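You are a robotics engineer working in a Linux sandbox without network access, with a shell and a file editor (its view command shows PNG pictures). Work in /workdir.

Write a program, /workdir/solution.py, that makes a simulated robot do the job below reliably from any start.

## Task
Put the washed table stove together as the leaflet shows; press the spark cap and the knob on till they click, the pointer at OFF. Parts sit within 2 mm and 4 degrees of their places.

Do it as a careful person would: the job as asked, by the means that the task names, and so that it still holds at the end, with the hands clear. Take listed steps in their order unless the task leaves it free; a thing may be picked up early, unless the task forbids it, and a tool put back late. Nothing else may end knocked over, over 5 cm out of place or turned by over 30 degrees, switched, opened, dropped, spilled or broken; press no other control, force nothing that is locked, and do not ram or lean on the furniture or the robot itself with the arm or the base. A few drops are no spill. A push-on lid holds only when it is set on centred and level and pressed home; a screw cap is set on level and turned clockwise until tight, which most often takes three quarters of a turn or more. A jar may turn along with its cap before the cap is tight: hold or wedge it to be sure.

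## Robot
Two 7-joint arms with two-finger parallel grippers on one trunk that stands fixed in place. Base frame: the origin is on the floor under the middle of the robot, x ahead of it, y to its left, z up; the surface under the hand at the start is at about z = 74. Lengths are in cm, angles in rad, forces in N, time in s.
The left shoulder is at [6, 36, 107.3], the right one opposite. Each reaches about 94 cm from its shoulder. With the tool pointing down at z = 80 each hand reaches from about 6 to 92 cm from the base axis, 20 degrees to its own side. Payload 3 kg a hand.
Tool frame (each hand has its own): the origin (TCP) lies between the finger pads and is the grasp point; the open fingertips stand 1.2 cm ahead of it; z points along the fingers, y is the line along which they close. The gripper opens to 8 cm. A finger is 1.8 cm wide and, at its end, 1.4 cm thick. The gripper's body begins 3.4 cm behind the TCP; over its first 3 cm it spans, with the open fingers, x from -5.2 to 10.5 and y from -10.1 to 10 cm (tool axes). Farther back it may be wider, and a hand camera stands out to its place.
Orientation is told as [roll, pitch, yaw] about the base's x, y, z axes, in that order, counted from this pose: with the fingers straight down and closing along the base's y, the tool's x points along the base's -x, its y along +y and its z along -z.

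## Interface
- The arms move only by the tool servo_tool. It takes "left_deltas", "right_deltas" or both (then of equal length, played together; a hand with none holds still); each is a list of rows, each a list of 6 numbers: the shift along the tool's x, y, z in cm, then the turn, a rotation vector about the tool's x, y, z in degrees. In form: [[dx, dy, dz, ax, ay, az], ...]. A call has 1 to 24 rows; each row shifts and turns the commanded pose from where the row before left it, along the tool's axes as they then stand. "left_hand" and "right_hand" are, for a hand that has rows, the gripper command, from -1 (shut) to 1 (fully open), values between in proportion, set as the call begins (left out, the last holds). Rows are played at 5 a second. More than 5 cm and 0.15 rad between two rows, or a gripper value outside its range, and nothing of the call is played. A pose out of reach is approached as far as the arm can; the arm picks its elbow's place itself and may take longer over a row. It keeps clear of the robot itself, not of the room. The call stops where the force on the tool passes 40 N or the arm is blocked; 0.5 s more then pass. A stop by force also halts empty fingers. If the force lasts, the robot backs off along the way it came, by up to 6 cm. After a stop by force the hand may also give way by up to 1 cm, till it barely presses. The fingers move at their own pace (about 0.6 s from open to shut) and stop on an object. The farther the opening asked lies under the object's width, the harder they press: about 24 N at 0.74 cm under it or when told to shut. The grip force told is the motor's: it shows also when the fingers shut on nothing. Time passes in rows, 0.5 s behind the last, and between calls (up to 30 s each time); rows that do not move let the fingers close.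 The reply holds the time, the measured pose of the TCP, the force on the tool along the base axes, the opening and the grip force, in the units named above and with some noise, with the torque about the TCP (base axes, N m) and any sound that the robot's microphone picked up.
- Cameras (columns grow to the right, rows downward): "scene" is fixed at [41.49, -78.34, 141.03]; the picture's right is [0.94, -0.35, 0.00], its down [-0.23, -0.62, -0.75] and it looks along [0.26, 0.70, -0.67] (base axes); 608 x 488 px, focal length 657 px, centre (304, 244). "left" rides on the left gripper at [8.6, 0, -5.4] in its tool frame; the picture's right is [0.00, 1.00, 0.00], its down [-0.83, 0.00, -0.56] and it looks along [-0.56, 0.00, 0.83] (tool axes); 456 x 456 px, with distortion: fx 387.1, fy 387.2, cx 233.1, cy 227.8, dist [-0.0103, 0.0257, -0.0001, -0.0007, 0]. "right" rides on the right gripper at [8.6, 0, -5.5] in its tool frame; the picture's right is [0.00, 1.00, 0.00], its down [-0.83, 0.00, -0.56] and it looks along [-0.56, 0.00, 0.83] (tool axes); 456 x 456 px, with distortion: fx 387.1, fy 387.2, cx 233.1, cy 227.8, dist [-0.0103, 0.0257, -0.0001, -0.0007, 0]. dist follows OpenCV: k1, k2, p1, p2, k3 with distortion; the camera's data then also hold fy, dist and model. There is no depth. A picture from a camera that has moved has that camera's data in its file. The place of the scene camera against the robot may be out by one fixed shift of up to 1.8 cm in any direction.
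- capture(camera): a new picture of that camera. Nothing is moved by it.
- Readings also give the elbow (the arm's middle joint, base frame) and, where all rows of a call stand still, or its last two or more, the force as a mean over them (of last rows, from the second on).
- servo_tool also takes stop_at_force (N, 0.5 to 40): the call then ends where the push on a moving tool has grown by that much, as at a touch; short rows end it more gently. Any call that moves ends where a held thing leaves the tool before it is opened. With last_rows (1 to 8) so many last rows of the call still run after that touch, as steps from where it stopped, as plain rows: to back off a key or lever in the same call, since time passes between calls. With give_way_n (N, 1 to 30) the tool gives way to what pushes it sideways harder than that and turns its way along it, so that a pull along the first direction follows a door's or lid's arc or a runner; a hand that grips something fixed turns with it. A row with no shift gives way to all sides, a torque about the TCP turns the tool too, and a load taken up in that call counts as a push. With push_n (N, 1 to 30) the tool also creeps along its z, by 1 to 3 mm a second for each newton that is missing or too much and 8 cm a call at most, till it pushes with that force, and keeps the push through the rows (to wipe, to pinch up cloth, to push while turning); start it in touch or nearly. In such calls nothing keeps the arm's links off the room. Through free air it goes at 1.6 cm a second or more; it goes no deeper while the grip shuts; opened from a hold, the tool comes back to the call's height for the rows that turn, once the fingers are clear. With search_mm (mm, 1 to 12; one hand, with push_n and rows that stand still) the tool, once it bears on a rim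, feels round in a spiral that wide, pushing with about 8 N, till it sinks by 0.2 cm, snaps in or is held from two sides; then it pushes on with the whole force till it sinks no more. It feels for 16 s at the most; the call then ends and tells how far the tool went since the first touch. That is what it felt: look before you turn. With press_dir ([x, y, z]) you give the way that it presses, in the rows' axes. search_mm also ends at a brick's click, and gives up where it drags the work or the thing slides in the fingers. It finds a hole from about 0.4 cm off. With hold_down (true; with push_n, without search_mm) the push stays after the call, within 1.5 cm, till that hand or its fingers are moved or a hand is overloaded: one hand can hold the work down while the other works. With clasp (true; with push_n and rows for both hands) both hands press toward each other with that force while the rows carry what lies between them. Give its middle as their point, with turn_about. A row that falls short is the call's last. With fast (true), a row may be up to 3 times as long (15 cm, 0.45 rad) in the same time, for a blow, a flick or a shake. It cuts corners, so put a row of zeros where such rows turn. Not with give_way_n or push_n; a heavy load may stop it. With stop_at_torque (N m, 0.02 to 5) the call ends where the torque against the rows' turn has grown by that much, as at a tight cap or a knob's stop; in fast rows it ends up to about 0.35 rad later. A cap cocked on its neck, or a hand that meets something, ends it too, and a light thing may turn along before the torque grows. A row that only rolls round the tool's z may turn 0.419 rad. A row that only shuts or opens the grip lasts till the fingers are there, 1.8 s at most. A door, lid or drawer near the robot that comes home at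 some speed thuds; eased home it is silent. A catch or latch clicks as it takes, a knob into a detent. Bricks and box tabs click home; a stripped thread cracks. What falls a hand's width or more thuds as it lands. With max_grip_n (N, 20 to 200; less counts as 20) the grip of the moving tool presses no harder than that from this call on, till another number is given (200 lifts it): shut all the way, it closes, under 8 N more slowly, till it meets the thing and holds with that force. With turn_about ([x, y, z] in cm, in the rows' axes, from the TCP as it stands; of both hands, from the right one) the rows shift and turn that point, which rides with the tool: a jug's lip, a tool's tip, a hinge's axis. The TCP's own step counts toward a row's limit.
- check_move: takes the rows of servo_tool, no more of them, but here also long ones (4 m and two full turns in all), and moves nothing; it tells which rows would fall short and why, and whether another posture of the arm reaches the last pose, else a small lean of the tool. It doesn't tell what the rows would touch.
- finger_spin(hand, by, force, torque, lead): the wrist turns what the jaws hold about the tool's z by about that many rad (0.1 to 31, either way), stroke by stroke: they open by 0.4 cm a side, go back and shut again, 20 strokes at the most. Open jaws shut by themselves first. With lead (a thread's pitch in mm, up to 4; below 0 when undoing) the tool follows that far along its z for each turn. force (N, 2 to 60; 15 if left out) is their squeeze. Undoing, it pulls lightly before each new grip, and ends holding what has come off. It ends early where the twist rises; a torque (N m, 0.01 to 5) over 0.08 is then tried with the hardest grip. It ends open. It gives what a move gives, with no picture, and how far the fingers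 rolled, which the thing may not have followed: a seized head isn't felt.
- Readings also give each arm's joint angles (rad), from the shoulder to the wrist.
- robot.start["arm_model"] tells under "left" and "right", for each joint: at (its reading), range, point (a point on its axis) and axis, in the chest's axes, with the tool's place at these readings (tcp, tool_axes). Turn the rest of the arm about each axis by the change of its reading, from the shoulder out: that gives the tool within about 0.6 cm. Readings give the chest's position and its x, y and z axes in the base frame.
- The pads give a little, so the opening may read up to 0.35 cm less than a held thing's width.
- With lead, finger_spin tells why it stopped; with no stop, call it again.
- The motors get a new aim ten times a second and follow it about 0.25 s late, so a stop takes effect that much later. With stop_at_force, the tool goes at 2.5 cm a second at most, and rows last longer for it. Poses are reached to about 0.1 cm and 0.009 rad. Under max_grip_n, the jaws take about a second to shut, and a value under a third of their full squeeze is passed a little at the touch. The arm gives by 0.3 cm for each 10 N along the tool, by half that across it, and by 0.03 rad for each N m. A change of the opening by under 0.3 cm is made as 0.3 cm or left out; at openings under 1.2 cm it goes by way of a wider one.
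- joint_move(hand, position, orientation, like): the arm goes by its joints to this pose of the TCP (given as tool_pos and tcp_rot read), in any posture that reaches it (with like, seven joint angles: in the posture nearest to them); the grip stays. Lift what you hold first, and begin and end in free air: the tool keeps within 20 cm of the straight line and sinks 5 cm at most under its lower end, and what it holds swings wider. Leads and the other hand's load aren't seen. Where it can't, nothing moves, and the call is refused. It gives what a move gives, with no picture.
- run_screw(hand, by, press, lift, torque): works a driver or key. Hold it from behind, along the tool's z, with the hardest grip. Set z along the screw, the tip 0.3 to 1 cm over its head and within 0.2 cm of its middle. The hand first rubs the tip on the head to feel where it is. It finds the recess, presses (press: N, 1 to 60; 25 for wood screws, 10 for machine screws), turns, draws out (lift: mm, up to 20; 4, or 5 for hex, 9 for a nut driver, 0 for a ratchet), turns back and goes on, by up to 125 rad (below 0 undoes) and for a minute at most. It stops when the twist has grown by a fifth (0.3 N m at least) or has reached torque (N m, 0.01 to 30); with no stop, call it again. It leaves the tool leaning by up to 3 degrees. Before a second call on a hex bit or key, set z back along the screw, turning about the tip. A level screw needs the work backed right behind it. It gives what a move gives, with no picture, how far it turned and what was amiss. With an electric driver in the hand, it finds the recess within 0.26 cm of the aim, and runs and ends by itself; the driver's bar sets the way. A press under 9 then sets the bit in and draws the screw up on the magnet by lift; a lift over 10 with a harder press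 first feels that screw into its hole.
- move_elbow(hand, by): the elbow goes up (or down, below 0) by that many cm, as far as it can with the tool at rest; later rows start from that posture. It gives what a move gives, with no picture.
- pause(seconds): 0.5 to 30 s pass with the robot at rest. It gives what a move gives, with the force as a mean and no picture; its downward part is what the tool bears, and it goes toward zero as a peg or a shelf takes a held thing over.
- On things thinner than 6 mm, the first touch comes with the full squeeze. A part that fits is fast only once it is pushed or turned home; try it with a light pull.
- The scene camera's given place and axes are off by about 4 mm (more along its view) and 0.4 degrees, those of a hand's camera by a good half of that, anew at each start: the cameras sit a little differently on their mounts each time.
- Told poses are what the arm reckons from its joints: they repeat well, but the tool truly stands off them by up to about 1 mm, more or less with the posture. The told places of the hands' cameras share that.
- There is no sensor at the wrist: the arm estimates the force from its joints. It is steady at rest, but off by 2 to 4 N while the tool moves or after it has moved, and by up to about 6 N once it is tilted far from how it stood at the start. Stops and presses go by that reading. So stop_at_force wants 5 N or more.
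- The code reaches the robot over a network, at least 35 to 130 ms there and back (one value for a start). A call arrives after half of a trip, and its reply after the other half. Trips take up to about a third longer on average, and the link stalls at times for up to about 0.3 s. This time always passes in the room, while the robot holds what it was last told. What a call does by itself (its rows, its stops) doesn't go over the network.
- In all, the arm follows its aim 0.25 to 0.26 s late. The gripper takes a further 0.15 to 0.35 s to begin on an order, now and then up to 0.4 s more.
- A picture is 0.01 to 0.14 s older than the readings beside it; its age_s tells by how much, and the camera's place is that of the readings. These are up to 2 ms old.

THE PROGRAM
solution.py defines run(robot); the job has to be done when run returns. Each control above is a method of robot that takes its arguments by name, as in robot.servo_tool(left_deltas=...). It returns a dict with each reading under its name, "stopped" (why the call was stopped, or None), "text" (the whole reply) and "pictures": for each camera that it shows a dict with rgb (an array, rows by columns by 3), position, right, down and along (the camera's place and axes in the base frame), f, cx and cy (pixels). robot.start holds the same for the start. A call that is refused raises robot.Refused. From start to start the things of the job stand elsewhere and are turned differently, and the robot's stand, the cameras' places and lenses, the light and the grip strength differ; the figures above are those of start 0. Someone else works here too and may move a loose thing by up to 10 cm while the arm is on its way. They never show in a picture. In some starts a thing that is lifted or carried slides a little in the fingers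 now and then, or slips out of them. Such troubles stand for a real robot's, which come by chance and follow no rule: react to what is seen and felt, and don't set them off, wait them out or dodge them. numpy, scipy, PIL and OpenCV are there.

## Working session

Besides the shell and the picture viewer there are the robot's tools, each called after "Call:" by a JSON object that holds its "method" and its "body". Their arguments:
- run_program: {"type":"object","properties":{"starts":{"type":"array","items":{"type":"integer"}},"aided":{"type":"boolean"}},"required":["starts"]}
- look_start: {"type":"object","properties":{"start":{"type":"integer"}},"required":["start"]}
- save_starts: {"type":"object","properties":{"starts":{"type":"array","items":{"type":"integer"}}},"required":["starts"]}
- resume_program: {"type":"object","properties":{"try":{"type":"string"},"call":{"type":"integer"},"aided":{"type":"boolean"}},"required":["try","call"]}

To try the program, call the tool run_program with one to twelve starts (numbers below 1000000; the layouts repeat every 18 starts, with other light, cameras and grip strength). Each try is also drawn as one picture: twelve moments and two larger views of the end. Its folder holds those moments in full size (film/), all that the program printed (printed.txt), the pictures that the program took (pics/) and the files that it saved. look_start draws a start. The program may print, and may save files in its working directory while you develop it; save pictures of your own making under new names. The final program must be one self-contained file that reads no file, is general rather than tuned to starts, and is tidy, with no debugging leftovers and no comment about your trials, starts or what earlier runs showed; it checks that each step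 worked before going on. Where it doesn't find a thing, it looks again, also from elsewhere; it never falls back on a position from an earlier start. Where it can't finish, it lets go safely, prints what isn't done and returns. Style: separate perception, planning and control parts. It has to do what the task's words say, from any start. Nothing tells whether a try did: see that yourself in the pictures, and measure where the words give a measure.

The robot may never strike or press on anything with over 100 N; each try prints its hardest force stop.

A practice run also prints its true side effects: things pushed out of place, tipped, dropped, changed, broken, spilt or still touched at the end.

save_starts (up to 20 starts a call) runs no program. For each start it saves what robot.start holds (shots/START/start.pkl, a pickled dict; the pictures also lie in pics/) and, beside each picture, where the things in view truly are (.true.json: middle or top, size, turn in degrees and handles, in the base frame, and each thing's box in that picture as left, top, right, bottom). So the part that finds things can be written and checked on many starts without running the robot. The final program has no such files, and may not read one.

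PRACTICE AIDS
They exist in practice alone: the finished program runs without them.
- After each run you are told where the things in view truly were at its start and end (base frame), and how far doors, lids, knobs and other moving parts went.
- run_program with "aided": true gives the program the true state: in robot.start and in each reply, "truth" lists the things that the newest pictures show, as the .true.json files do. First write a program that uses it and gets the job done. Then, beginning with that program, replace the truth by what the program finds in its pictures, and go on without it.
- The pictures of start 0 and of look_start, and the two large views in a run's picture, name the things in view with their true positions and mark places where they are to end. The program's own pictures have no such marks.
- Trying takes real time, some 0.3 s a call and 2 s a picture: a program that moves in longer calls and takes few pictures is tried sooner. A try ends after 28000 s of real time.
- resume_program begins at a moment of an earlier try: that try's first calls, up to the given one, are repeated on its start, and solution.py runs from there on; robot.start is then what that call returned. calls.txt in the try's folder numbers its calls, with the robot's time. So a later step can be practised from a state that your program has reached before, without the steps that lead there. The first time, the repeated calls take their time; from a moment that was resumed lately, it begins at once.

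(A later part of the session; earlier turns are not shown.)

```bash
cd /workdir && sed -n 1450,1600p final_a.py; sed -n 2040,2075p final_a.py
```

```text
class Unfinished(Exception):
    """The job cannot go on; the text says why."""


class Arm:
    """One arm with its gripper and camera."""
    GUARD = {"stop_at_force": 7}
    REST = [[0.0] * 6]

    def __init__(self, robot, side):
        self.robot, self.side = robot, side
        start, model = robot.start, robot.start["arm_model"][side]
        shoulder = np.array(start["chest position"]) + np.array(model["point"][0]) @ np.array(start["chest axes"])
        handedness = -np.sign(np.dot(model["axis"][-1], model["tool_axes"][2]))
        self.reach = Reach(shoulder, tuple(sorted(handedness * np.array(model["range"][-1]))))
        self.joint_ranges = np.array(model["range"])
        self.clicks = 0
        self._read(start)
        self.first_posture = self.joints
        self.aim, self.asked = self.pose, self.opening
        self.mount = inverse(self.pose) @ camera_pose(start["pictures"][side])
        self.mount_error = np.eye(4)
        self.stove_error = np.eye(4)  # how far off this arm reckons the stove
        self.load = None              # the part in the hand and its pose in the tool's frame

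    def _read(self, reply):
        turn = Rotation.from_euler("xyz", reply[f"{self.side}_tcp_rot"]).as_matrix()
        self.pose = pose_of(reply[f"{self.side}_tool_pos"], turn) @ FINGERS_DOWN
        self.opening, self.joints = reply[f"{self.side}_grip_width"], reply[f"{self.side}_joint angles"]
        self.clicks += any(word in line for line in reply["text"].splitlines() if line.startswith("heard")
                           for word in ("snap", "click"))

    def _servo(self, rows, **options):
        """Plays the rows; tells whether the tool followed them to their end."""
        for first in range(0, len(rows), 24):
            reply = self.robot.servo_tool(**{f"{self.side}_deltas": rows[first:first + 24]}, **options)
            self._read(reply)
            if reply["stopped"]:
                self.check_grip()
                break
        else:
            if is_near(self.pose, self.aim, 1.0, 0.05):
                return True
        self.aim = self.pose
        return False

    @property
    def grip(self):
        """How the part in the hand is held."""
        part, in_hand = self.load
        return part.grip_of(inverse(in_hand))

    def check_grip(self):
        """Notes it if the jaws have gone on to where they were told: then the part has left them."""
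        if self.load and not self.grip.holds_at(self.opening):
            self._read(self.robot.pause(seconds=1.0))
            if abs(self.opening - self.asked) < 0.15:
                print(f"The {self.load[0].name} has slipped out of the fingers.")
                self.load = None

    @property
    def cramped(self):
        """Whether a joint is at its limit, or the shoulder or the wrist has flipped over."""
        joints = np.array(self.joints)
        return np.abs(self.joint_ranges - joints[:, None]).min() < 0.05 or np.abs(joints[[0, 2, 4]]).max() > 2.2

    def swing(self, end):
        """Goes to the pose by the joints, into the posture in which the arm began, if it can; only for free air."""
        angles = Rotation.from_matrix((end @ FINGERS_DOWN)[:3, :3]).as_euler("xyz")
        try:
            self._read(self.robot.joint_move(hand=self.side, position=end[:3, 3].tolist(),
                                             orientation=angles.tolist(), like=self.first_posture))
        except self.robot.Refused:
            return
        self.aim = self.pose

    def picture(self, data=None):
        data = data or self.robot.capture(camera=self.side)["pictures"][self.side]
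        return Picture(data, camera_pose(data) @ inverse(self.mount), self.opening, self.mount_error)

    def follow(self, waypoints, stride=2.5, **options):
        """Moves the aim through the waypoints, with a halt at each so that no corner is cut."""
        rows = []
        for waypoint in waypoints:
            if np.abs(waypoint - self.aim).max() < 1e-3:
                continue
            rows += self.REST * bool(rows)
            for pose in self.reach.steps(self.aim, waypoint, stride):
                step, self.aim = inverse(self.aim) @ pose, pose
                rows.append([*step[:3, 3].tolist(), *np.degrees(turn_between(np.eye(4), step)).tolist()])
        return self._servo(rows, **options)

    def aim_for(self, target, share=1.0):
        """The aim that makes up for that share of how far the tool stands off the target."""
        miss = np.concatenate([target[:3, 3] - self.pose[:3, 3], turn_between(self.pose, target)])
        return nudged(self.aim, share * miss)

    def settle(self, target):
        """Comes as near to the target as the joints' friction allows, backing off a little for each new try."""
        for tolerance in np.linspace(0.03, 0.065, 7):
            miss = target[:3, 3] - self.pose[:3, 3]
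            if np.hypot(*miss[:2]) < tolerance and is_near(self.pose, target, 0.15, 0.008):
                break
            aim = self.aim_for(target, 0.8)
            if not self.follow([shifted(aim, (0.2, 0.2, 0.3)), aim], 0.5, **self.GUARD):
                return False
        return True

    def lower(self, target, entry, way=UP, exactly=False):
        """Comes down onto the target, lined up before the last stretch; tells whether it got there."""
        above = shifted(target, (entry + 0.3) * way)
        if all(self.follow([self.aim_for(shifted(above, height * way))], 0.5, **self.GUARD) for height in (0.5, 0)) \
                and (not exactly or self.settle(above)):
            depth = (self.pose - target)[:3, 3] @ way
            self.follow([shifted(self.aim, -depth * way)], 0.3, **self.GUARD)
        return is_near(self.pose, target, 0.25, 0.05)

    def rise(self, height):
        self.follow([raised(self.aim, height)], 1.2)
        self.aim = self.pose

    def set_opening(self, opening):
        if abs(opening - self.asked) > 0.05:
            self.asked = opening
            self._servo(self.REST * 5, **{f"{self.side}_hand": opening / 4 - 1})

    def let_go(self):
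        opening, self.load = self.grip.free, None
        self.set_opening(opening)
        self.rise(SEAT_HOVER)

    def push_down(self, force):
        self._servo(self.REST * 8, push_n=force)
        self.aim = self.pose

    def slide(self, touch, shift, sink):
        """Bears on what lies under the fingertips at that pose, by aiming that much deeper, and slides it along."""
        if not self.lower(raised(touch, 0.4), 0):
            return
        self.follow([raised(self.aim, -0.9)], 0.1, stop_at_force=6)
        self.follow([raised(self.aim, -sink)], 0.1)
        goal = self.pose[:3, 3] + shift
        for _ in range(4):
            miss = (goal - self.pose[:3, 3]) * (1, 1, 0)
            if np.linalg.norm(miss) < 0.045 or not self.follow([shifted(self.aim, miss)], 0.5):
                break


class Fitter:
    """Keeps track of where everything is and fits the parts one by one."""
    def ease_in(self, part):
        """Slides the part toward the burner's axis: a little past it if it has yet to drop into its seat."""
        astray = self.fitted[part][:3, 3] * (1, 1, 0)
        shift = -astray - 0.1 * unit(astray) * is_perched(part, self.fitted[part])
        arm, touch = self.over_top(part)
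        arm.slide(touch, self.stove[:3, :3] @ shift, 0.15)
        arm.rise(SEAT_HOVER)
        self.inspect(arm, [RING, DISC] if RING in self.fitted else [part])

    def press(self, part):
        """Presses the part on with the shut fingertips until it clicks."""
        arm, touch = self.over_top(part)
        clicks = arm.clicks
        arm.lower(touch, 0.2)
        for force in (9, 16, 22, 26, 30):
            if force < 25 or arm.clicks == clicks:
                arm.push_down(force)
        if arm.clicks > clicks:
            self.clicked.add(part)
        arm.rise(SEAT_HOVER)
        self.inspect(arm, [part])

    def fit_part(self, part):
        """Works on the part until the pictures show no fault in it."""
        for _ in range(24):
            faults = self.faults(part)
            if not faults:
                return
            if self.missing:
                self.search()
            elif part in self.loose:
                self.bring(part)
            elif faults == {"off centre"} or part.fall:
                self.ease_in(part)
            elif faults == {"not clicked"}:
                self.press(part)
```

```bash
cd /workdir && cat > solution.py <<'E'
def run(robot):
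    print(robot.start.get("stopped"))
    print(robot.start["text"])
E
```

```text
(no output)
```

Call:
{"method": "resume_program", "body": {"try": "043_start1031", "call": 249}}

```text
start 1031: the program ran to its end; ended at 480 s after 0 calls; force stops 1, the hardest at 40 N; side effects: ts button is still touched; picture: runs/045_start1031/film.png
truly, at the start (base frame, cm): blue spill dish middle [62.7, -10.3, 74.7], turned -89.0 degrees; burner body middle [47.8, -10.9, 75.4], turned -17.0 degrees; small brass crown middle [52.1, 31.4, 75.0], turned 126.0 degrees; small flame disc middle [46.0, 31.4, 74.6], turned 101.0 degrees; large brass crown middle [47.5, -24.4, 74.7], turned -124.0 degrees; black flame ring middle [47.5, 41.9, 74.5], turned -173.0 degrees; pan support middle [70.3, 38.2, 77.0], turned -95.0 degrees; chrome bezel middle [58.7, -23.5, 74.3], turned -110.0 degrees; stove knob middle [71.4, -22.2, 75.1], turned -74.0 degrees; red spark cap middle [58.4, 43.4, 74.8], turned -33.0 degrees; table stove middle [58.5, 11.0, 77.5], turned -90.0 degrees; stove leaflet middle [80.3, 4.7, 88.7], turned -88.0 degrees; coconut cham-cham middle [51.8, -47.3, 75.5], turned -180.0 degrees; steel katori bowl middle [37.8, -43.5, 75.4], turned 90.0 degrees; sweets plate middle [51.8, -50.0, 74.8], turned 90.0 degrees; coconut cham-cham middle [51.8, -52.8, 75.5], turned -180.0 degrees
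truly, at the end (base frame, cm): blue spill dish middle [61.0, 11.0, 79.7], turned -90.0 degrees; burner body middle [61.1, 11.0, 80.5], turned -31.0 degrees; small brass crown middle [61.0, 11.1, 82.0], turned 171.0 degrees; large brass crown middle [61.0, 11.0, 81.4], turned -95.0 degrees; black flame ring middle [61.0, 11.0, 82.1], turned -175.0 degrees; pan support middle [61.0, 11.1, 82.0], turned 180.0 degrees; chrome bezel middle [49.2, 5.7, 79.3], turned -64.0 degrees; stove knob middle [71.4, -22.2, 75.1], turned -74.0 degrees; red spark cap middle [49.0, 16.8, 80.1], turned -78.0 degrees; table stove middle [58.5, 11.0, 77.5], turned -90.0 degrees; steel katori bowl middle [37.8, -43.5, 75.4], turned 90.0 degrees; steel katori bowl middle [37.8, -54.5, 75.4], turned 90.0 degrees; coconut cham-cham middle [51.8, -47.3, 75.5], turned -180.0 degrees; coconut cham-cham middle [51.8, -52.8, 75.5], turned -180.0 degrees; sweets plate middle [51.8, -50.0, 74.8], turned 90.0 degrees; stove leaflet middle [80.3, 4.7, 88.7], turned -88.0 degrees
stopped in row 3 (left hand): the force on the tool passed its limit at 40 N (the readings are from after the stop); the commanded pose is now the measured one
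time_s: 479.9
left_tool_pos: [48.97, 16.77, 82.11]
left_tcp_rot: [0.002, 0.002, -0.516]
left_ft_force: [1.3, -0.5, -0.4]
left_mean force: [-2.15, 2.04, 12.32]
left_moment: [0.09, 0.14, -0.04]
left_grip_width: 0.35
left_grasp_force: 2.9
left_joint angles: [-0.284, 0.354, 0.632, 2.466, -0.511, 0.436, 0.269]
left_elbow: [23.9, 36.2, 134.6]
right_tool_pos: [37.86, -44.96, 101.99]
right_tcp_rot: [-0.004, 0.002, 0.002]
right_ft_force: [2.4, 1.3, 2.0]
right_mean force: [2.1, 1.38, 1.59]
right_moment: [0.02, 0.28, 0.16]
right_grip_width: 6.27
right_grasp_force: 0.1
right_joint angles: [-0.108, -0.641, -0.169, 2.805, -0.126, 0.974, -0.176]
right_elbow: [-6.39, -36.01, 137.51]
left joints allow a turn about the tool's z of: [4.363, -2.967]
chest position: [0.0, -0.0, 107.33]
chest axes: [[1.0, 0.0, 0.0], [0.0, 1.0, 0.0], [0.0, 0.0, 1.0]]
heard: snap
stops so far: 1, the hardest at 40 N
stopped in row 3 (left hand): the force on the tool passed its limit at 40 N (the readings are from after the stop); the commanded pose is now the measured one
```

Call:
{"method": "resume_program", "body": {"try": "043_start1028", "call": 294}}

```text
start 1028: the program ran to its end; ended at 541 s after 0 calls; force stops 1, the hardest at 40 N; side effects: ts knob is still touched; picture: runs/046_start1028/film.png
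truly, at the start (base frame, cm): blue spill dish middle [68.8, -24.5, 74.7], turned -95.0 degrees; burner body middle [52.8, -24.6, 75.4], turned -177.0 degrees; small brass crown middle [63.7, 11.3, 75.0], turned 64.0 degrees; small flame disc middle [52.8, 12.2, 74.6], turned -124.0 degrees; large brass crown middle [54.8, -38.6, 74.7], turned 96.0 degrees; black flame ring middle [50.2, 28.3, 74.5], turned -130.0 degrees; pan support middle [68.9, 28.8, 77.0], turned -20.0 degrees; chrome bezel middle [81.4, -40.7, 74.3], turned 92.0 degrees; stove knob middle [73.0, -36.2, 75.1], turned 12.0 degrees; red spark cap middle [46.4, 4.4, 74.8], turned -104.0 degrees; table stove middle [63.5, -4.0, 77.5], turned -90.0 degrees; stove leaflet middle [85.5, -12.0, 88.7], turned -88.0 degrees
truly, at the end (base frame, cm): blue spill dish middle [66.0, -4.1, 79.7], turned -96.0 degrees; small brass crown middle [66.0, -4.1, 82.0], turned 155.0 degrees; black flame ring middle [66.0, -3.9, 82.1], turned 175.0 degrees; pan support middle [65.9, -3.9, 82.0], turned -90.0 degrees; stove knob middle [42.5, -43.7, 101.1], turned -51.0 degrees; steel katori bowl middle [42.8, -58.5, 75.4], turned 90.0 degrees; press handle middle [54.8, 44.3, 74.8], turned -180.0 degrees; coconut cham-cham middle [56.8, -62.2, 75.5], turned -180.0 degrees; steel katori bowl middle [42.8, -69.5, 75.4], turned 90.0 degrees; sweets plate middle [56.8, -65.0, 74.8], turned 90.0 degrees; coconut cham-cham middle [56.8, -67.7, 75.5], turned -180.0 degrees
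None
time_s: 541.2
left_tool_pos: [38.02, 44.9, 102.05]
left_tcp_rot: [0.002, -0.003, -0.002]
left_ft_force: [1.9, 0.8, -0.5]
left_moment: [-0.15, 0.41, -0.09]
left_grip_width: 0.0
left_grasp_force: 26.8
left_joint angles: [-0.051, -0.646, -0.227, 2.801, -0.166, 0.974, -0.141]
left_elbow: [-6.7, 37.19, 137.4]
right_tool_pos: [42.55, -43.75, 101.95]
right_tcp_rot: [-0.006, -0.007, 0.168]
right_ft_force: [-2.0, 2.2, -0.5]
right_moment: [-0.26, -0.14, -0.1]
right_grip_width: 3.9
right_grasp_force: 34.9
right_joint angles: [0.656, -0.702, -0.843, 2.662, -0.59, 1.065, 0.089]
right_elbow: [-3.1, -50.79, 135.02]
right joints allow a turn about the tool's z of: [3.316, -4.189]
chest position: [0.03, 0.0, 107.29]
chest axes: [[1.0, -0.0001, -0.0002], [0.0001, 1.0, 0.0], [0.0002, 0.0, 1.0]]
stops so far: 1, the hardest at 40 N
```

```bash
cd /workdir && cp final_a.py solution.py && cmp final_a.py solution.py && echo restored
```

```text
restored
```

```bash
cd /workdir && cat > solution.py <<'E'
def run(robot):
    print(robot.start.get("stopped"))
    print(robot.start["text"])
E
```

```text
(no output)
```

Call:
{"method": "resume_program", "body": {"try": "043_start1028", "call": 278}}

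```text
start 1028: the program ran to its end; ended at 503 s after 0 calls; force stops 1, the hardest at 40 N; side effects: ts button is still touched; picture: runs/047_start1028/film.png
truly, at the start (base frame, cm): blue spill dish middle [68.8, -24.5, 74.7], turned -95.0 degrees; burner body middle [52.8, -24.6, 75.4], turned -177.0 degrees; small brass crown middle [63.7, 11.3, 75.0], turned 64.0 degrees; small flame disc middle [52.8, 12.2, 74.6], turned -124.0 degrees; large brass crown middle [54.8, -38.6, 74.7], turned 96.0 degrees; black flame ring middle [50.2, 28.3, 74.5], turned -130.0 degrees; pan support middle [68.9, 28.8, 77.0], turned -20.0 degrees; chrome bezel middle [81.4, -40.7, 74.3], turned 92.0 degrees; stove knob middle [73.0, -36.2, 75.1], turned 12.0 degrees; red spark cap middle [46.4, 4.4, 74.8], turned -104.0 degrees; table stove middle [63.5, -4.0, 77.5], turned -90.0 degrees; stove leaflet middle [85.5, -12.0, 88.7], turned -88.0 degrees
truly, at the end (base frame, cm): blue spill dish middle [66.0, -4.1, 79.7], turned -96.0 degrees; small brass crown middle [66.0, -4.1, 82.0], turned 155.0 degrees; black flame ring middle [66.0, -3.9, 82.1], turned 175.0 degrees; pan support middle [65.9, -3.9, 82.0], turned -90.0 degrees; chrome bezel middle [54.2, -9.2, 79.3], turned 76.0 degrees; stove knob middle [73.0, -36.2, 75.1], turned 12.0 degrees; red spark cap middle [54.0, 1.8, 80.1], turned -150.0 degrees; table stove middle [63.5, -4.0, 77.5], turned -90.0 degrees; steel katori bowl middle [42.8, -58.5, 75.4], turned 90.0 degrees; stove leaflet middle [85.5, -12.0, 88.7], turned -88.0 degrees; steel katori bowl middle [42.8, -69.5, 75.4], turned 90.0 degrees; coconut cham-cham middle [56.8, -62.2, 75.5], turned -180.0 degrees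; sweets plate middle [56.8, -65.0, 74.8], turned 90.0 degrees; coconut cham-cham middle [56.8, -67.7, 75.5], turned -180.0 degrees; press handle middle [54.8, 44.3, 74.8], turned -180.0 degrees
None
time_s: 502.6
left_tool_pos: [54.15, 1.77, 82.11]
left_tcp_rot: [-0.004, 0.002, -0.531]
left_ft_force: [-4.3, 4.2, 15.5]
left_mean force: [-4.34, 4.16, 15.08]
left_moment: [0.0, 0.23, 0.15]
left_grip_width: 0.0
left_grasp_force: 27.3
left_joint angles: [0.476, 0.52, 0.138, 2.059, -0.119, 0.572, 0.166]
left_elbow: [25.7, 24.5, 130.69]
right_tool_pos: [37.96, -44.97, 101.9]
right_tcp_rot: [0.004, -0.002, -0.002]
right_ft_force: [-1.9, -0.3, 1.8]
right_mean force: [-1.95, -0.14, 1.83]
right_moment: [-0.19, -0.04, -0.07]
right_grip_width: 6.33
right_grasp_force: 0.1
right_joint angles: [0.538, -0.862, -0.799, 2.763, -0.637, 1.147, 0.243]
right_elbow: [-8.39, -51.39, 132.2]
left joints allow a turn about the tool's z of: [4.363, -2.618]
chest position: [-0.03, 0.01, 107.29]
chest axes: [[1.0, 0.0, 0.0004], [0.0, 1.0, -0.0001], [-0.0004, 0.0001, 1.0]]
heard: snap
stops so far: 1, the hardest at 40 N
```

Call:
{"method": "resume_program", "body": {"try": "043_start1028", "call": 276}}

```text
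start 1028: the program ran to its end; ended at 498 s after 0 calls; force stops 1, the hardest at 40 N; side effects: ts button is still touched; picture: runs/048_start1028/film.png
truly, at the start (base frame, cm): blue spill dish middle [68.8, -24.5, 74.7], turned -95.0 degrees; burner body middle [52.8, -24.6, 75.4], turned -177.0 degrees; small brass crown middle [63.7, 11.3, 75.0], turned 64.0 degrees; small flame disc middle [52.8, 12.2, 74.6], turned -124.0 degrees; large brass crown middle [54.8, -38.6, 74.7], turned 96.0 degrees; black flame ring middle [50.2, 28.3, 74.5], turned -130.0 degrees; pan support middle [68.9, 28.8, 77.0], turned -20.0 degrees; chrome bezel middle [81.4, -40.7, 74.3], turned 92.0 degrees; stove knob middle [73.0, -36.2, 75.1], turned 12.0 degrees; red spark cap middle [46.4, 4.4, 74.8], turned -104.0 degrees; table stove middle [63.5, -4.0, 77.5], turned -90.0 degrees; stove leaflet middle [85.5, -12.0, 88.7], turned -88.0 degrees
truly, at the end (base frame, cm): blue spill dish middle [66.0, -4.1, 79.7], turned -96.0 degrees; small brass crown middle [66.0, -4.0, 82.0], turned 155.0 degrees; black flame ring middle [66.0, -3.9, 82.1], turned 175.0 degrees; pan support middle [65.9, -3.9, 82.0], turned -90.0 degrees; chrome bezel middle [54.2, -9.2, 79.3], turned 76.0 degrees; stove knob middle [73.0, -36.2, 75.1], turned 12.0 degrees; red spark cap middle [54.0, 1.8, 80.2], turned -150.0 degrees; table stove middle [63.5, -4.0, 77.5], turned -90.0 degrees; steel katori bowl middle [42.8, -58.5, 75.4], turned 90.0 degrees; stove leaflet middle [85.5, -12.0, 88.7], turned -88.0 degrees; coconut cham-cham middle [56.8, -62.2, 75.5], turned -180.0 degrees; steel katori bowl middle [42.8, -69.5, 75.4], turned 90.0 degrees; sweets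 plate middle [56.8, -65.0, 74.8], turned 90.0 degrees; coconut cham-cham middle [56.8, -67.7, 75.5], turned -180.0 degrees; press handle middle [54.8, 44.3, 74.8], turned -180.0 degrees
None
time_s: 498.3
left_tool_pos: [54.14, 1.75, 82.24]
left_tcp_rot: [-0.005, 0.002, -0.531]
left_ft_force: [0.6, -0.4, 0.5]
left_moment: [-0.09, 0.07, 0.06]
left_grip_width: 0.0
left_grasp_force: 26.8
left_joint angles: [0.476, 0.517, 0.138, 2.059, -0.117, 0.574, 0.166]
left_elbow: [25.6, 24.59, 130.8]
right_tool_pos: [38.02, -44.99, 101.86]
right_tcp_rot: [0.003, -0.002, -0.002]
right_ft_force: [-2.0, -0.2, 1.9]
right_moment: [-0.2, -0.05, -0.07]
right_grip_width: 6.33
right_grasp_force: 0.0
right_joint angles: [0.538, -0.862, -0.799, 2.763, -0.637, 1.147, 0.243]
right_elbow: [-8.4, -51.39, 132.22]
left joints allow a turn about the tool's z of: [4.363, -2.618]
chest position: [0.01, 0.0, 107.29]
chest axes: [[1.0, 0.0, 0.0], [0.0, 1.0, 0.0], [0.0, 0.0, 1.0]]
stops so far: 1, the hardest at 40 N
```

```bash
cd /workdir && cp final_a.py solution.py && cmp final_a.py solution.py && echo restored
```

```text
restored
```

```bash
cd /workdir && python3 - <<'E'
for s in (1028,):
    rows=[l.split() for l in open(f'runs/043_start{s}/calls.txt') if l[0].isdigit()]
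    t=0; line=''
    for r in rows[:277]:
        d=float(r[1])-t; t=float(r[1])
        if r[3]=='capture': line+=f' [{r[0]} cap t={t:.0f}]'; print(line); line=''
        else: line+=f' {r[0]}:{d:.1f}{"" if r[3]=="servo_tool" else r[3]}'
    print(line)
E
```

```text
 1:3.3 2:2.4 [3 cap t=6]
 4:3.6 5:2.4 6:5.4 [7 cap t=17]
 8:2.5 9:3.9 [10 cap t=24]
 11:2.7 12:0.8 [13 cap t=27]
 14:3.1 [15 cap t=30]
 16:2.9 [17 cap t=33]
 18:7.0 [19 cap t=40]
 20:2.1 21:0.7 [22 cap t=43]
 23:2.5 24:1.1 25:4.3 26:2.9 [27 cap t=54]
 28:2.3 29:3.9 [30 cap t=60]
 31:2.8 32:0.7 [33 cap t=64]
 34:3.2 [35 cap t=67]
 36:3.1 [37 cap t=70]
 38:6.3 [39 cap t=77]
 40:2.1 41:0.7 [42 cap t=80]
 43:8.6 44:2.7 45:9.7 46:0.9 [47 cap t=102]
 48:1.4 49:1.0 50:1.3 51:2.0 52:1.1 [53 cap t=108]
 54:3.4 [55 cap t=112]
 56:1.7 57:0.9 58:1.6 59:1.9 60:1.4 [61 cap t=119]
 62:2.7 63:2.2 64:2.5 [65 cap t=127]
 66:1.8 [67 cap t=129]
 68:1.7 69:0.7 70:1.4 71:1.9 72:1.2 [73 cap t=136]
 74:4.0 [75 cap t=140]
 76:1.9 77:0.8 78:1.2 79:1.1 80:1.5 81:2.0 82:1.4 [83 cap t=150]
 84:3.6 85:5.5 86:1.5 87:4.2 88:9.3 [89 cap t=174]
 90:1.4 91:0.8 92:1.5 93:2.0 94:1.1 [95 cap t=181]
 96:4.4 [97 cap t=185]
 98:1.9 99:0.9 100:1.2 101:1.5 102:1.8 103:1.4 [104 cap t=194]
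 105:3.1 106:2.8 107:3.8 [108 cap t=204]
 109:1.6 110:0.8 111:1.6 112:1.9 113:1.2 [114 cap t=211]
 115:3.9 [116 cap t=215]
 117:1.9 118:0.9 119:1.2 120:1.1 121:1.4 122:1.7 123:1.3 [124 cap t=224]
 125:2.4 126:5.5 127:1.8 128:2.3 129:9.5 [130 cap t=246]
 131:1.5 132:1.0 133:1.1 134:6.4 135:1.1 [136 cap t=257]
 137:4.9 [138 cap t=262]
 139:1.5 140:0.7 141:1.2 142:1.2 143:0.9 144:1.9 145:1.4 [146 cap t=271]
 147:2.5 148:2.7 149:1.8 150:1.3 151:1.0 152:0.9 153:1.9 154:1.0 155:0.9 156:1.3 [157 cap t=286]
 158:1.4 159:1.3 160:1.4 161:0.8 162:0.9 163:2.1 164:0.9 165:1.1 166:1.3 [167 cap t=298]
 168:2.6 169:5.5 170:1.3 171:2.5 172:9.7 [173 cap t=319]
 174:1.7 175:0.7 176:1.2 177:6.3 178:1.2 [179 cap t=330]
 180:5.0 [181 cap t=335]
 182:1.5 183:0.9 184:1.2 185:1.1 186:1.2 187:1.9 188:1.4 [189 cap t=345]
 190:2.7 191:1.6 192:1.3 193:1.4 194:0.7 195:1.0 196:2.5 197:1.0 198:0.7 199:0.7 200:0.8 201:0.7 202:1.4 [203 cap t=361]
 204:2.5 205:3.5 206:2.5 [207 cap t=370]
 208:1.8 209:0.8 210:1.5 211:6.4 212:1.1 [213 cap t=381]
 214:4.9 215:1.1 [216 cap t=388]
 217:2.2 218:0.7 219:1.2 220:1.1 221:1.2 222:1.9 223:1.4 [224 cap t=397]
 225:3.9 226:5.5 227:1.6 228:4.4 229:10.0 [230 cap t=423]
 231:1.5 232:1.0 233:1.2 234:1.9 235:1.2 [236 cap t=429]
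 237:5.2 [238 cap t=435]
 239:1.9 240:1.0 241:1.1 242:1.2 243:1.1 244:1.2 245:1.1 246:1.4 247:1.9 248:1.4 [249 cap t=448]
 250:3.2 251:5.5 252:4.1 253:9.5 [254 cap t=470]
 255:1.7 256:0.7 257:1.6 258:1.9 259:1.2 [260 cap t=477]
 261:3.0 [262 cap t=480]
 263:1.9 264:0.9 265:1.2 266:1.1 267:1.6 268:1.9 269:1.4 [270 cap t=490]
 271:2.4 272:1.2 273:1.0 274:1.4 275:0.9 276:1.0 277:2.1
```

View /workdir/runs/043_start1028/film.png

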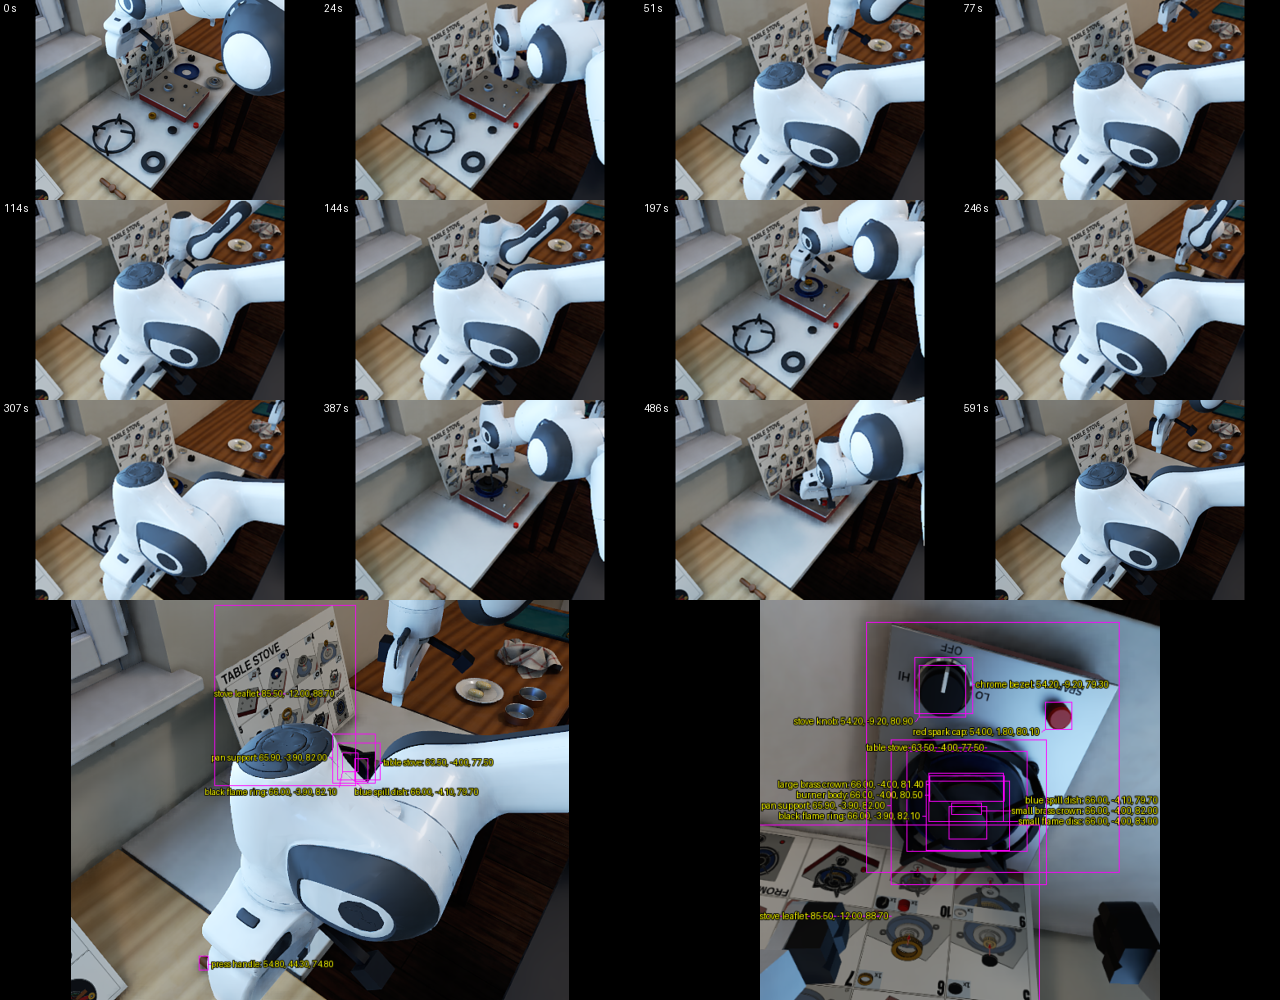

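```bash
cd /workdir && cat > solution.py <<'E'
def run(robot):
    print(robot.start.get("stopped"))
    print(robot.start["text"])
E
```

```text
(no output)
```

Call:
{"method": "resume_program", "body": {"try": "043_start1028", "call": 147}}

```text
start 1028: the program ran to its end; ended at 273 s after 0 calls; force stops 0; side effects: none; picture: runs/049_start1028/film.png
truly, at the start (base frame, cm): blue spill dish middle [68.8, -24.5, 74.7], turned -95.0 degrees; burner body middle [52.8, -24.6, 75.4], turned -177.0 degrees; small brass crown middle [63.7, 11.3, 75.0], turned 64.0 degrees; small flame disc middle [52.8, 12.2, 74.6], turned -124.0 degrees; large brass crown middle [54.8, -38.6, 74.7], turned 96.0 degrees; black flame ring middle [50.2, 28.3, 74.5], turned -130.0 degrees; pan support middle [68.9, 28.8, 77.0], turned -20.0 degrees; chrome bezel middle [81.4, -40.7, 74.3], turned 92.0 degrees; stove knob middle [73.0, -36.2, 75.1], turned 12.0 degrees; red spark cap middle [46.4, 4.4, 74.8], turned -104.0 degrees; table stove middle [63.5, -4.0, 77.5], turned -90.0 degrees; stove leaflet middle [85.5, -12.0, 88.7], turned -88.0 degrees
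truly, at the end (base frame, cm): blue spill dish middle [66.0, -4.1, 79.7], turned -96.0 degrees; burner body middle [66.0, -4.0, 80.5], turned -164.0 degrees; small brass crown middle [66.1, -4.1, 82.0], turned 155.0 degrees; small flame disc middle [66.2, -4.1, 83.0], turned -79.0 degrees; large brass crown middle [66.3, -4.7, 81.7], turned 87.0 degrees; black flame ring middle [50.2, 28.3, 74.5], turned -130.0 degrees; pan support middle [68.9, 28.8, 77.0], turned -20.0 degrees; chrome bezel middle [81.4, -40.7, 74.3], turned 92.0 degrees; stove knob middle [73.0, -36.2, 75.1], turned 12.0 degrees; table stove middle [63.5, -4.0, 77.5], turned -90.0 degrees; stove leaflet middle [85.5, -12.0, 88.7], turned -88.0 degrees; press handle middle [54.8, 44.3, 74.8], turned -180.0 degrees
None
time_s: 273.3
left_tool_pos: [38.08, 44.96, 102.08]
left_tcp_rot: [0.002, 0.007, 0.002]
left_ft_force: [2.2, -0.8, 0.6]
left_mean force: [2.16, -0.79, 0.6]
left_moment: [0.03, 0.32, 0.08]
left_grip_width: 4.86
left_grasp_force: 0.0
left_joint angles: [0.227, -0.696, -0.503, 2.78, -0.372, 1.033, 0.03]
left_elbow: [-7.5, 43.2, 136.19]
right_tool_pos: [65.97, -4.15, 89.49]
right_tcp_rot: [0.004, 0.0, 0.26]
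right_ft_force: [-1.6, 2.3, 1.5]
right_mean force: [-1.6, 2.31, 1.47]
right_moment: [-0.14, -0.05, -0.02]
right_grip_width: 5.68
right_grasp_force: 0.1
right_joint angles: [0.464, 0.595, 0.028, 1.682, -0.016, 0.862, 0.236]
right_elbow: [27.91, -24.79, 128.8]
right joints allow a turn about the tool's z of: [2.269, -4.363]
chest position: [0.01, 0.0, 107.29]
chest axes: [[1.0, 0.0, 0.0], [0.0, 1.0, 0.0], [0.0, 0.0, 1.0]]
```

Call:
{"method": "resume_program", "body": {"try": "043_start1028", "call": 202}}

```text
start 1028: the program ran to its end; ended at 361 s after 0 calls; force stops 1, the hardest at 40 N; side effects: none; picture: runs/050_start1028/film.png
truly, at the start (base frame, cm): blue spill dish middle [68.8, -24.5, 74.7], turned -95.0 degrees; burner body middle [52.8, -24.6, 75.4], turned -177.0 degrees; small brass crown middle [63.7, 11.3, 75.0], turned 64.0 degrees; small flame disc middle [52.8, 12.2, 74.6], turned -124.0 degrees; large brass crown middle [54.8, -38.6, 74.7], turned 96.0 degrees; black flame ring middle [50.2, 28.3, 74.5], turned -130.0 degrees; pan support middle [68.9, 28.8, 77.0], turned -20.0 degrees; chrome bezel middle [81.4, -40.7, 74.3], turned 92.0 degrees; stove knob middle [73.0, -36.2, 75.1], turned 12.0 degrees; red spark cap middle [46.4, 4.4, 74.8], turned -104.0 degrees; table stove middle [63.5, -4.0, 77.5], turned -90.0 degrees; stove leaflet middle [85.5, -12.0, 88.7], turned -88.0 degrees
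truly, at the end (base frame, cm): blue spill dish middle [66.0, -4.1, 79.7], turned -96.0 degrees; burner body middle [66.0, -4.0, 80.5], turned -164.0 degrees; small brass crown middle [66.0, -4.0, 82.0], turned 155.0 degrees; small flame disc middle [66.0, -4.0, 83.0], turned -79.0 degrees; large brass crown middle [66.0, -4.0, 81.4], turned 85.0 degrees; black flame ring middle [66.0, -3.9, 82.1], turned 175.0 degrees; pan support middle [68.9, 28.8, 77.0], turned -20.0 degrees; chrome bezel middle [81.4, -40.7, 74.3], turned 92.0 degrees; stove knob middle [73.0, -36.2, 75.1], turned 12.0 degrees; red spark cap middle [46.4, 4.4, 74.8], turned -104.0 degrees; table stove middle [63.5, -4.0, 77.5], turned -90.0 degrees; stove leaflet middle [85.5, -12.0, 88.7], turned -88.0 degrees; steel katori bowl middle [42.8, -58.5, 75.4], turned 90.0 degrees; steel katori bowl middle [42.8, -69.5, 75.4], turned 90.0 degrees; coconut cham-cham middle [56.8, -62.2, 75.5], turned -180.0 degrees; sweets plate middle [56.8, -65.0, 74.8], turned 90.0 degrees
None
time_s: 361.1
left_tool_pos: [65.93, -3.97, 89.09]
left_tcp_rot: [-0.004, -0.002, 0.002]
left_ft_force: [0.4, -0.1, -0.9]
left_moment: [0.05, 0.13, -0.13]
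left_grip_width: 0.0
left_grasp_force: 26.7
left_joint angles: [0.737, 0.737, -0.19, 1.464, 0.159, 0.953, 0.503]
left_elbow: [27.2, 18.89, 125.3]
right_tool_pos: [38.02, -45.04, 101.94]
right_tcp_rot: [0.003, 0.002, 0.002]
right_ft_force: [-1.5, 0.8, 2.6]
right_moment: [-0.1, -0.05, -0.03]
right_grip_width: 5.68
right_grasp_force: 0.0
right_joint angles: [0.293, -0.726, -0.574, 2.782, -0.428, 1.044, 0.066]
right_elbow: [-7.8, -44.89, 135.52]
left joints allow a turn about the tool's z of: [4.538, -1.745]
chest position: [0.01, 0.0, 107.29]
chest axes: [[1.0, 0.0, 0.0], [0.0, 1.0, 0.0], [0.0, 0.0, 1.0]]
stops so far: 1, the hardest at 40 N
```

```bash
cd /workdir && cp final_a.py solution.py && cmp final_a.py solution.py && echo restored
```

```text
restored
```

```bash
cd /workdir && cat > solution.py <<'E'
def run(robot):
    print(robot.start.get("stopped"))
    print(robot.start["text"])
E
```

```text
(no output)
```

Call:
{"method": "resume_program", "body": {"try": "043_start1028", "call": 155}}

```text
start 1028: the program ran to its end; ended at 285 s after 0 calls; force stops 1, the hardest at 40 N; side effects: none; picture: runs/051_start1028/film.png
truly, at the start (base frame, cm): blue spill dish middle [68.8, -24.5, 74.7], turned -95.0 degrees; burner body middle [52.8, -24.6, 75.4], turned -177.0 degrees; small brass crown middle [63.7, 11.3, 75.0], turned 64.0 degrees; small flame disc middle [52.8, 12.2, 74.6], turned -124.0 degrees; large brass crown middle [54.8, -38.6, 74.7], turned 96.0 degrees; black flame ring middle [50.2, 28.3, 74.5], turned -130.0 degrees; pan support middle [68.9, 28.8, 77.0], turned -20.0 degrees; chrome bezel middle [81.4, -40.7, 74.3], turned 92.0 degrees; stove knob middle [73.0, -36.2, 75.1], turned 12.0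 degrees; red spark cap middle [46.4, 4.4, 74.8], turned -104.0 degrees; table stove middle [63.5, -4.0, 77.5], turned -90.0 degrees; stove leaflet middle [85.5, -12.0, 88.7], turned -88.0 degrees
truly, at the end (base frame, cm): blue spill dish middle [66.0, -4.1, 79.7], turned -96.0 degrees; burner body middle [66.0, -4.0, 80.5], turned -164.0 degrees; small brass crown middle [66.1, -4.1, 82.0], turned 155.0 degrees; small flame disc middle [66.2, -4.1, 83.0], turned -79.0 degrees; large brass crown middle [66.3, -4.8, 81.7], turned 87.0 degrees; black flame ring middle [50.2, 28.3, 74.5], turned -130.0 degrees; pan support middle [68.9, 28.8, 77.0], turned -20.0 degrees; table stove middle [63.5, -4.0, 77.5], turned -90.0 degrees; stove leaflet middle [85.5, -12.0, 88.7], turned -88.0 degrees; dough roll middle [31.3, 45.3, 76.4], turned -90.0 degrees; steel noodle bowl middle [41.8, 45.3, 75.4], turned -90.0 degrees; steel barrel middle [39.8, 54.8, 76.6], turned -90.0 degrees; dough saucer middle [31.3, 45.3, 74.6], turned 90.0 degrees; wooden piston middle [30.8, 54.8, 75.6], turned -90.0 degrees; press handle middle [54.8, 44.3, 74.8], turned -180.0 degrees; brass noodle die middle [31.3, 63.3, 74.8], turned -90.0 degrees
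stopped in row 2 (right hand): the force on the tool passed its limit at 40 N (the readings are from after the stop); the commanded pose is now the measured one
time_s: 284.8
left_tool_pos: [38.08, 44.97, 102.07]
left_tcp_rot: [0.002, 0.007, 0.002]
left_ft_force: [1.3, -1.4, 0.6]
left_moment: [0.08, 0.23, 0.08]
left_grip_width: 4.86
left_grasp_force: 0.1
left_joint angles: [0.227, -0.696, -0.503, 2.78, -0.372, 1.033, 0.03]
left_elbow: [-7.5, 43.19, 136.2]
right_tool_pos: [66.34, -4.92, 83.79]
right_tcp_rot: [0.005, -0.002, -1.052]
right_ft_force: [-2.6, 1.1, -0.3]
right_moment: [-0.18, -0.35, 0.07]
right_grip_width: 5.68
right_grasp_force: 0.0
right_joint angles: [0.641, 0.698, -0.185, 1.688, 0.169, 0.766, 1.426]
right_elbow: [28.2, -21.39, 126.32]
right joints allow a turn about the tool's z of: [1.047, -5.585]
chest position: [0.01, 0.0, 107.29]
chest axes: [[1.0, 0.0, 0.0], [0.0, 1.0, 0.0], [0.0, 0.0, 1.0]]
stops so far: 1, the hardest at 40 N
stopped in row 2 (right hand): the force on the tool passed its limit at 40 N (the readings are from after the stop); the commanded pose is now the measured one
```

Call:
{"method": "resume_program", "body": {"try": "043_start1028", "call": 165}}

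```text
start 1028: the program ran to its end; ended at 296 s after 0 calls; force stops 1, the hardest at 40 N; side effects: none; picture: runs/052_start1028/film.png
truly, at the start (base frame, cm): blue spill dish middle [68.8, -24.5, 74.7], turned -95.0 degrees; burner body middle [52.8, -24.6, 75.4], turned -177.0 degrees; small brass crown middle [63.7, 11.3, 75.0], turned 64.0 degrees; small flame disc middle [52.8, 12.2, 74.6], turned -124.0 degrees; large brass crown middle [54.8, -38.6, 74.7], turned 96.0 degrees; black flame ring middle [50.2, 28.3, 74.5], turned -130.0 degrees; pan support middle [68.9, 28.8, 77.0], turned -20.0 degrees; chrome bezel middle [81.4, -40.7, 74.3], turned 92.0 degrees; stove knob middle [73.0, -36.2, 75.1], turned 12.0 degrees; red spark cap middle [46.4, 4.4, 74.8], turned -104.0 degrees; table stove middle [63.5, -4.0, 77.5], turned -90.0 degrees; stove leaflet middle [85.5, -12.0, 88.7], turned -88.0 degrees
truly, at the end (base frame, cm): blue spill dish middle [66.0, -4.1, 79.7], turned -96.0 degrees; burner body middle [66.0, -4.0, 80.5], turned -164.0 degrees; small brass crown middle [66.1, -4.1, 82.0], turned 155.0 degrees; small flame disc middle [66.2, -4.1, 83.0], turned -79.0 degrees; large brass crown middle [66.0, -3.9, 81.4], turned 86.0 degrees; black flame ring middle [50.2, 28.3, 74.5], turned -130.0 degrees; pan support middle [68.9, 28.8, 77.0], turned -20.0 degrees; table stove middle [63.5, -4.0, 77.5], turned -90.0 degrees; stove leaflet middle [85.5, -12.0, 88.7], turned -88.0 degrees; dough roll middle [31.3, 45.3, 76.4], turned -90.0 degrees; steel noodle bowl middle [41.8, 45.3, 75.4], turned -90.0 degrees; steel barrel middle [39.8, 54.8, 76.6], turned -90.0 degrees; dough saucer middle [31.3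, 45.3, 74.6], turned 90.0 degrees; wooden piston middle [30.8, 54.8, 75.6], turned -90.0 degrees; press handle middle [54.8, 44.3, 74.8], turned -180.0 degrees; brass noodle die middle [31.3, 63.3, 74.8], turned -90.0 degrees
None
time_s: 296.1
left_tool_pos: [38.07, 44.96, 102.08]
left_tcp_rot: [0.002, 0.007, 0.002]
left_ft_force: [1.8, -1.8, 1.1]
left_moment: [0.15, 0.24, 0.06]
left_grip_width: 4.86
left_grasp_force: 0.1
left_joint angles: [0.227, -0.696, -0.503, 2.78, -0.372, 1.033, 0.03]
left_elbow: [-7.5, 43.19, 136.2]
right_tool_pos: [66.0, -4.07, 83.65]
right_tcp_rot: [0.0, -0.003, -1.042]
right_ft_force: [-1.8, 0.9, 1.1]
right_moment: [-0.17, -0.11, -0.15]
right_grip_width: 5.68
right_grasp_force: 0.0
right_joint angles: [0.649, 0.705, -0.182, 1.677, 0.162, 0.775, 1.436]
right_elbow: [28.1, -21.09, 126.12]
right joints allow a turn about the tool's z of: [1.047, -5.585]
chest position: [0.01, 0.0, 107.29]
chest axes: [[1.0, 0.0, 0.0], [0.0, 1.0, 0.0], [0.0, 0.0, 1.0]]
stops so far: 1, the hardest at 40 N
```

```bash
cd /workdir && cp final_a.py solution.py && cmp final_a.py solution.py && echo restored
```

```text
restored
```

```bash
cd /workdir && cmp solution.py final_a.py && cmp solution.py runs/043_start1031/solution.py && cmp solution.py runs/042_start1008/solution.py && echo "solution.py is the tested file" && python3 -c "import ast;ast.parse(open('solution.py').read());print('parses')" && grep -nE "^(import|from) " solution.py && (grep -nE "\bopen\(|truth|pickle|imwrite|imread|np\.(load|save)" solution.py || echo "no file access, no truth")
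```

```text
solution.py is the tested file
parses
6:import copy
7:import itertools
8:from dataclasses import dataclass
9:from functools import cached_property
11:import cv2
12:import numpy as np
13:from scipy.optimize import least_squares
14:from scipy.spatial.transform import Rotation
no file access, no truth
```

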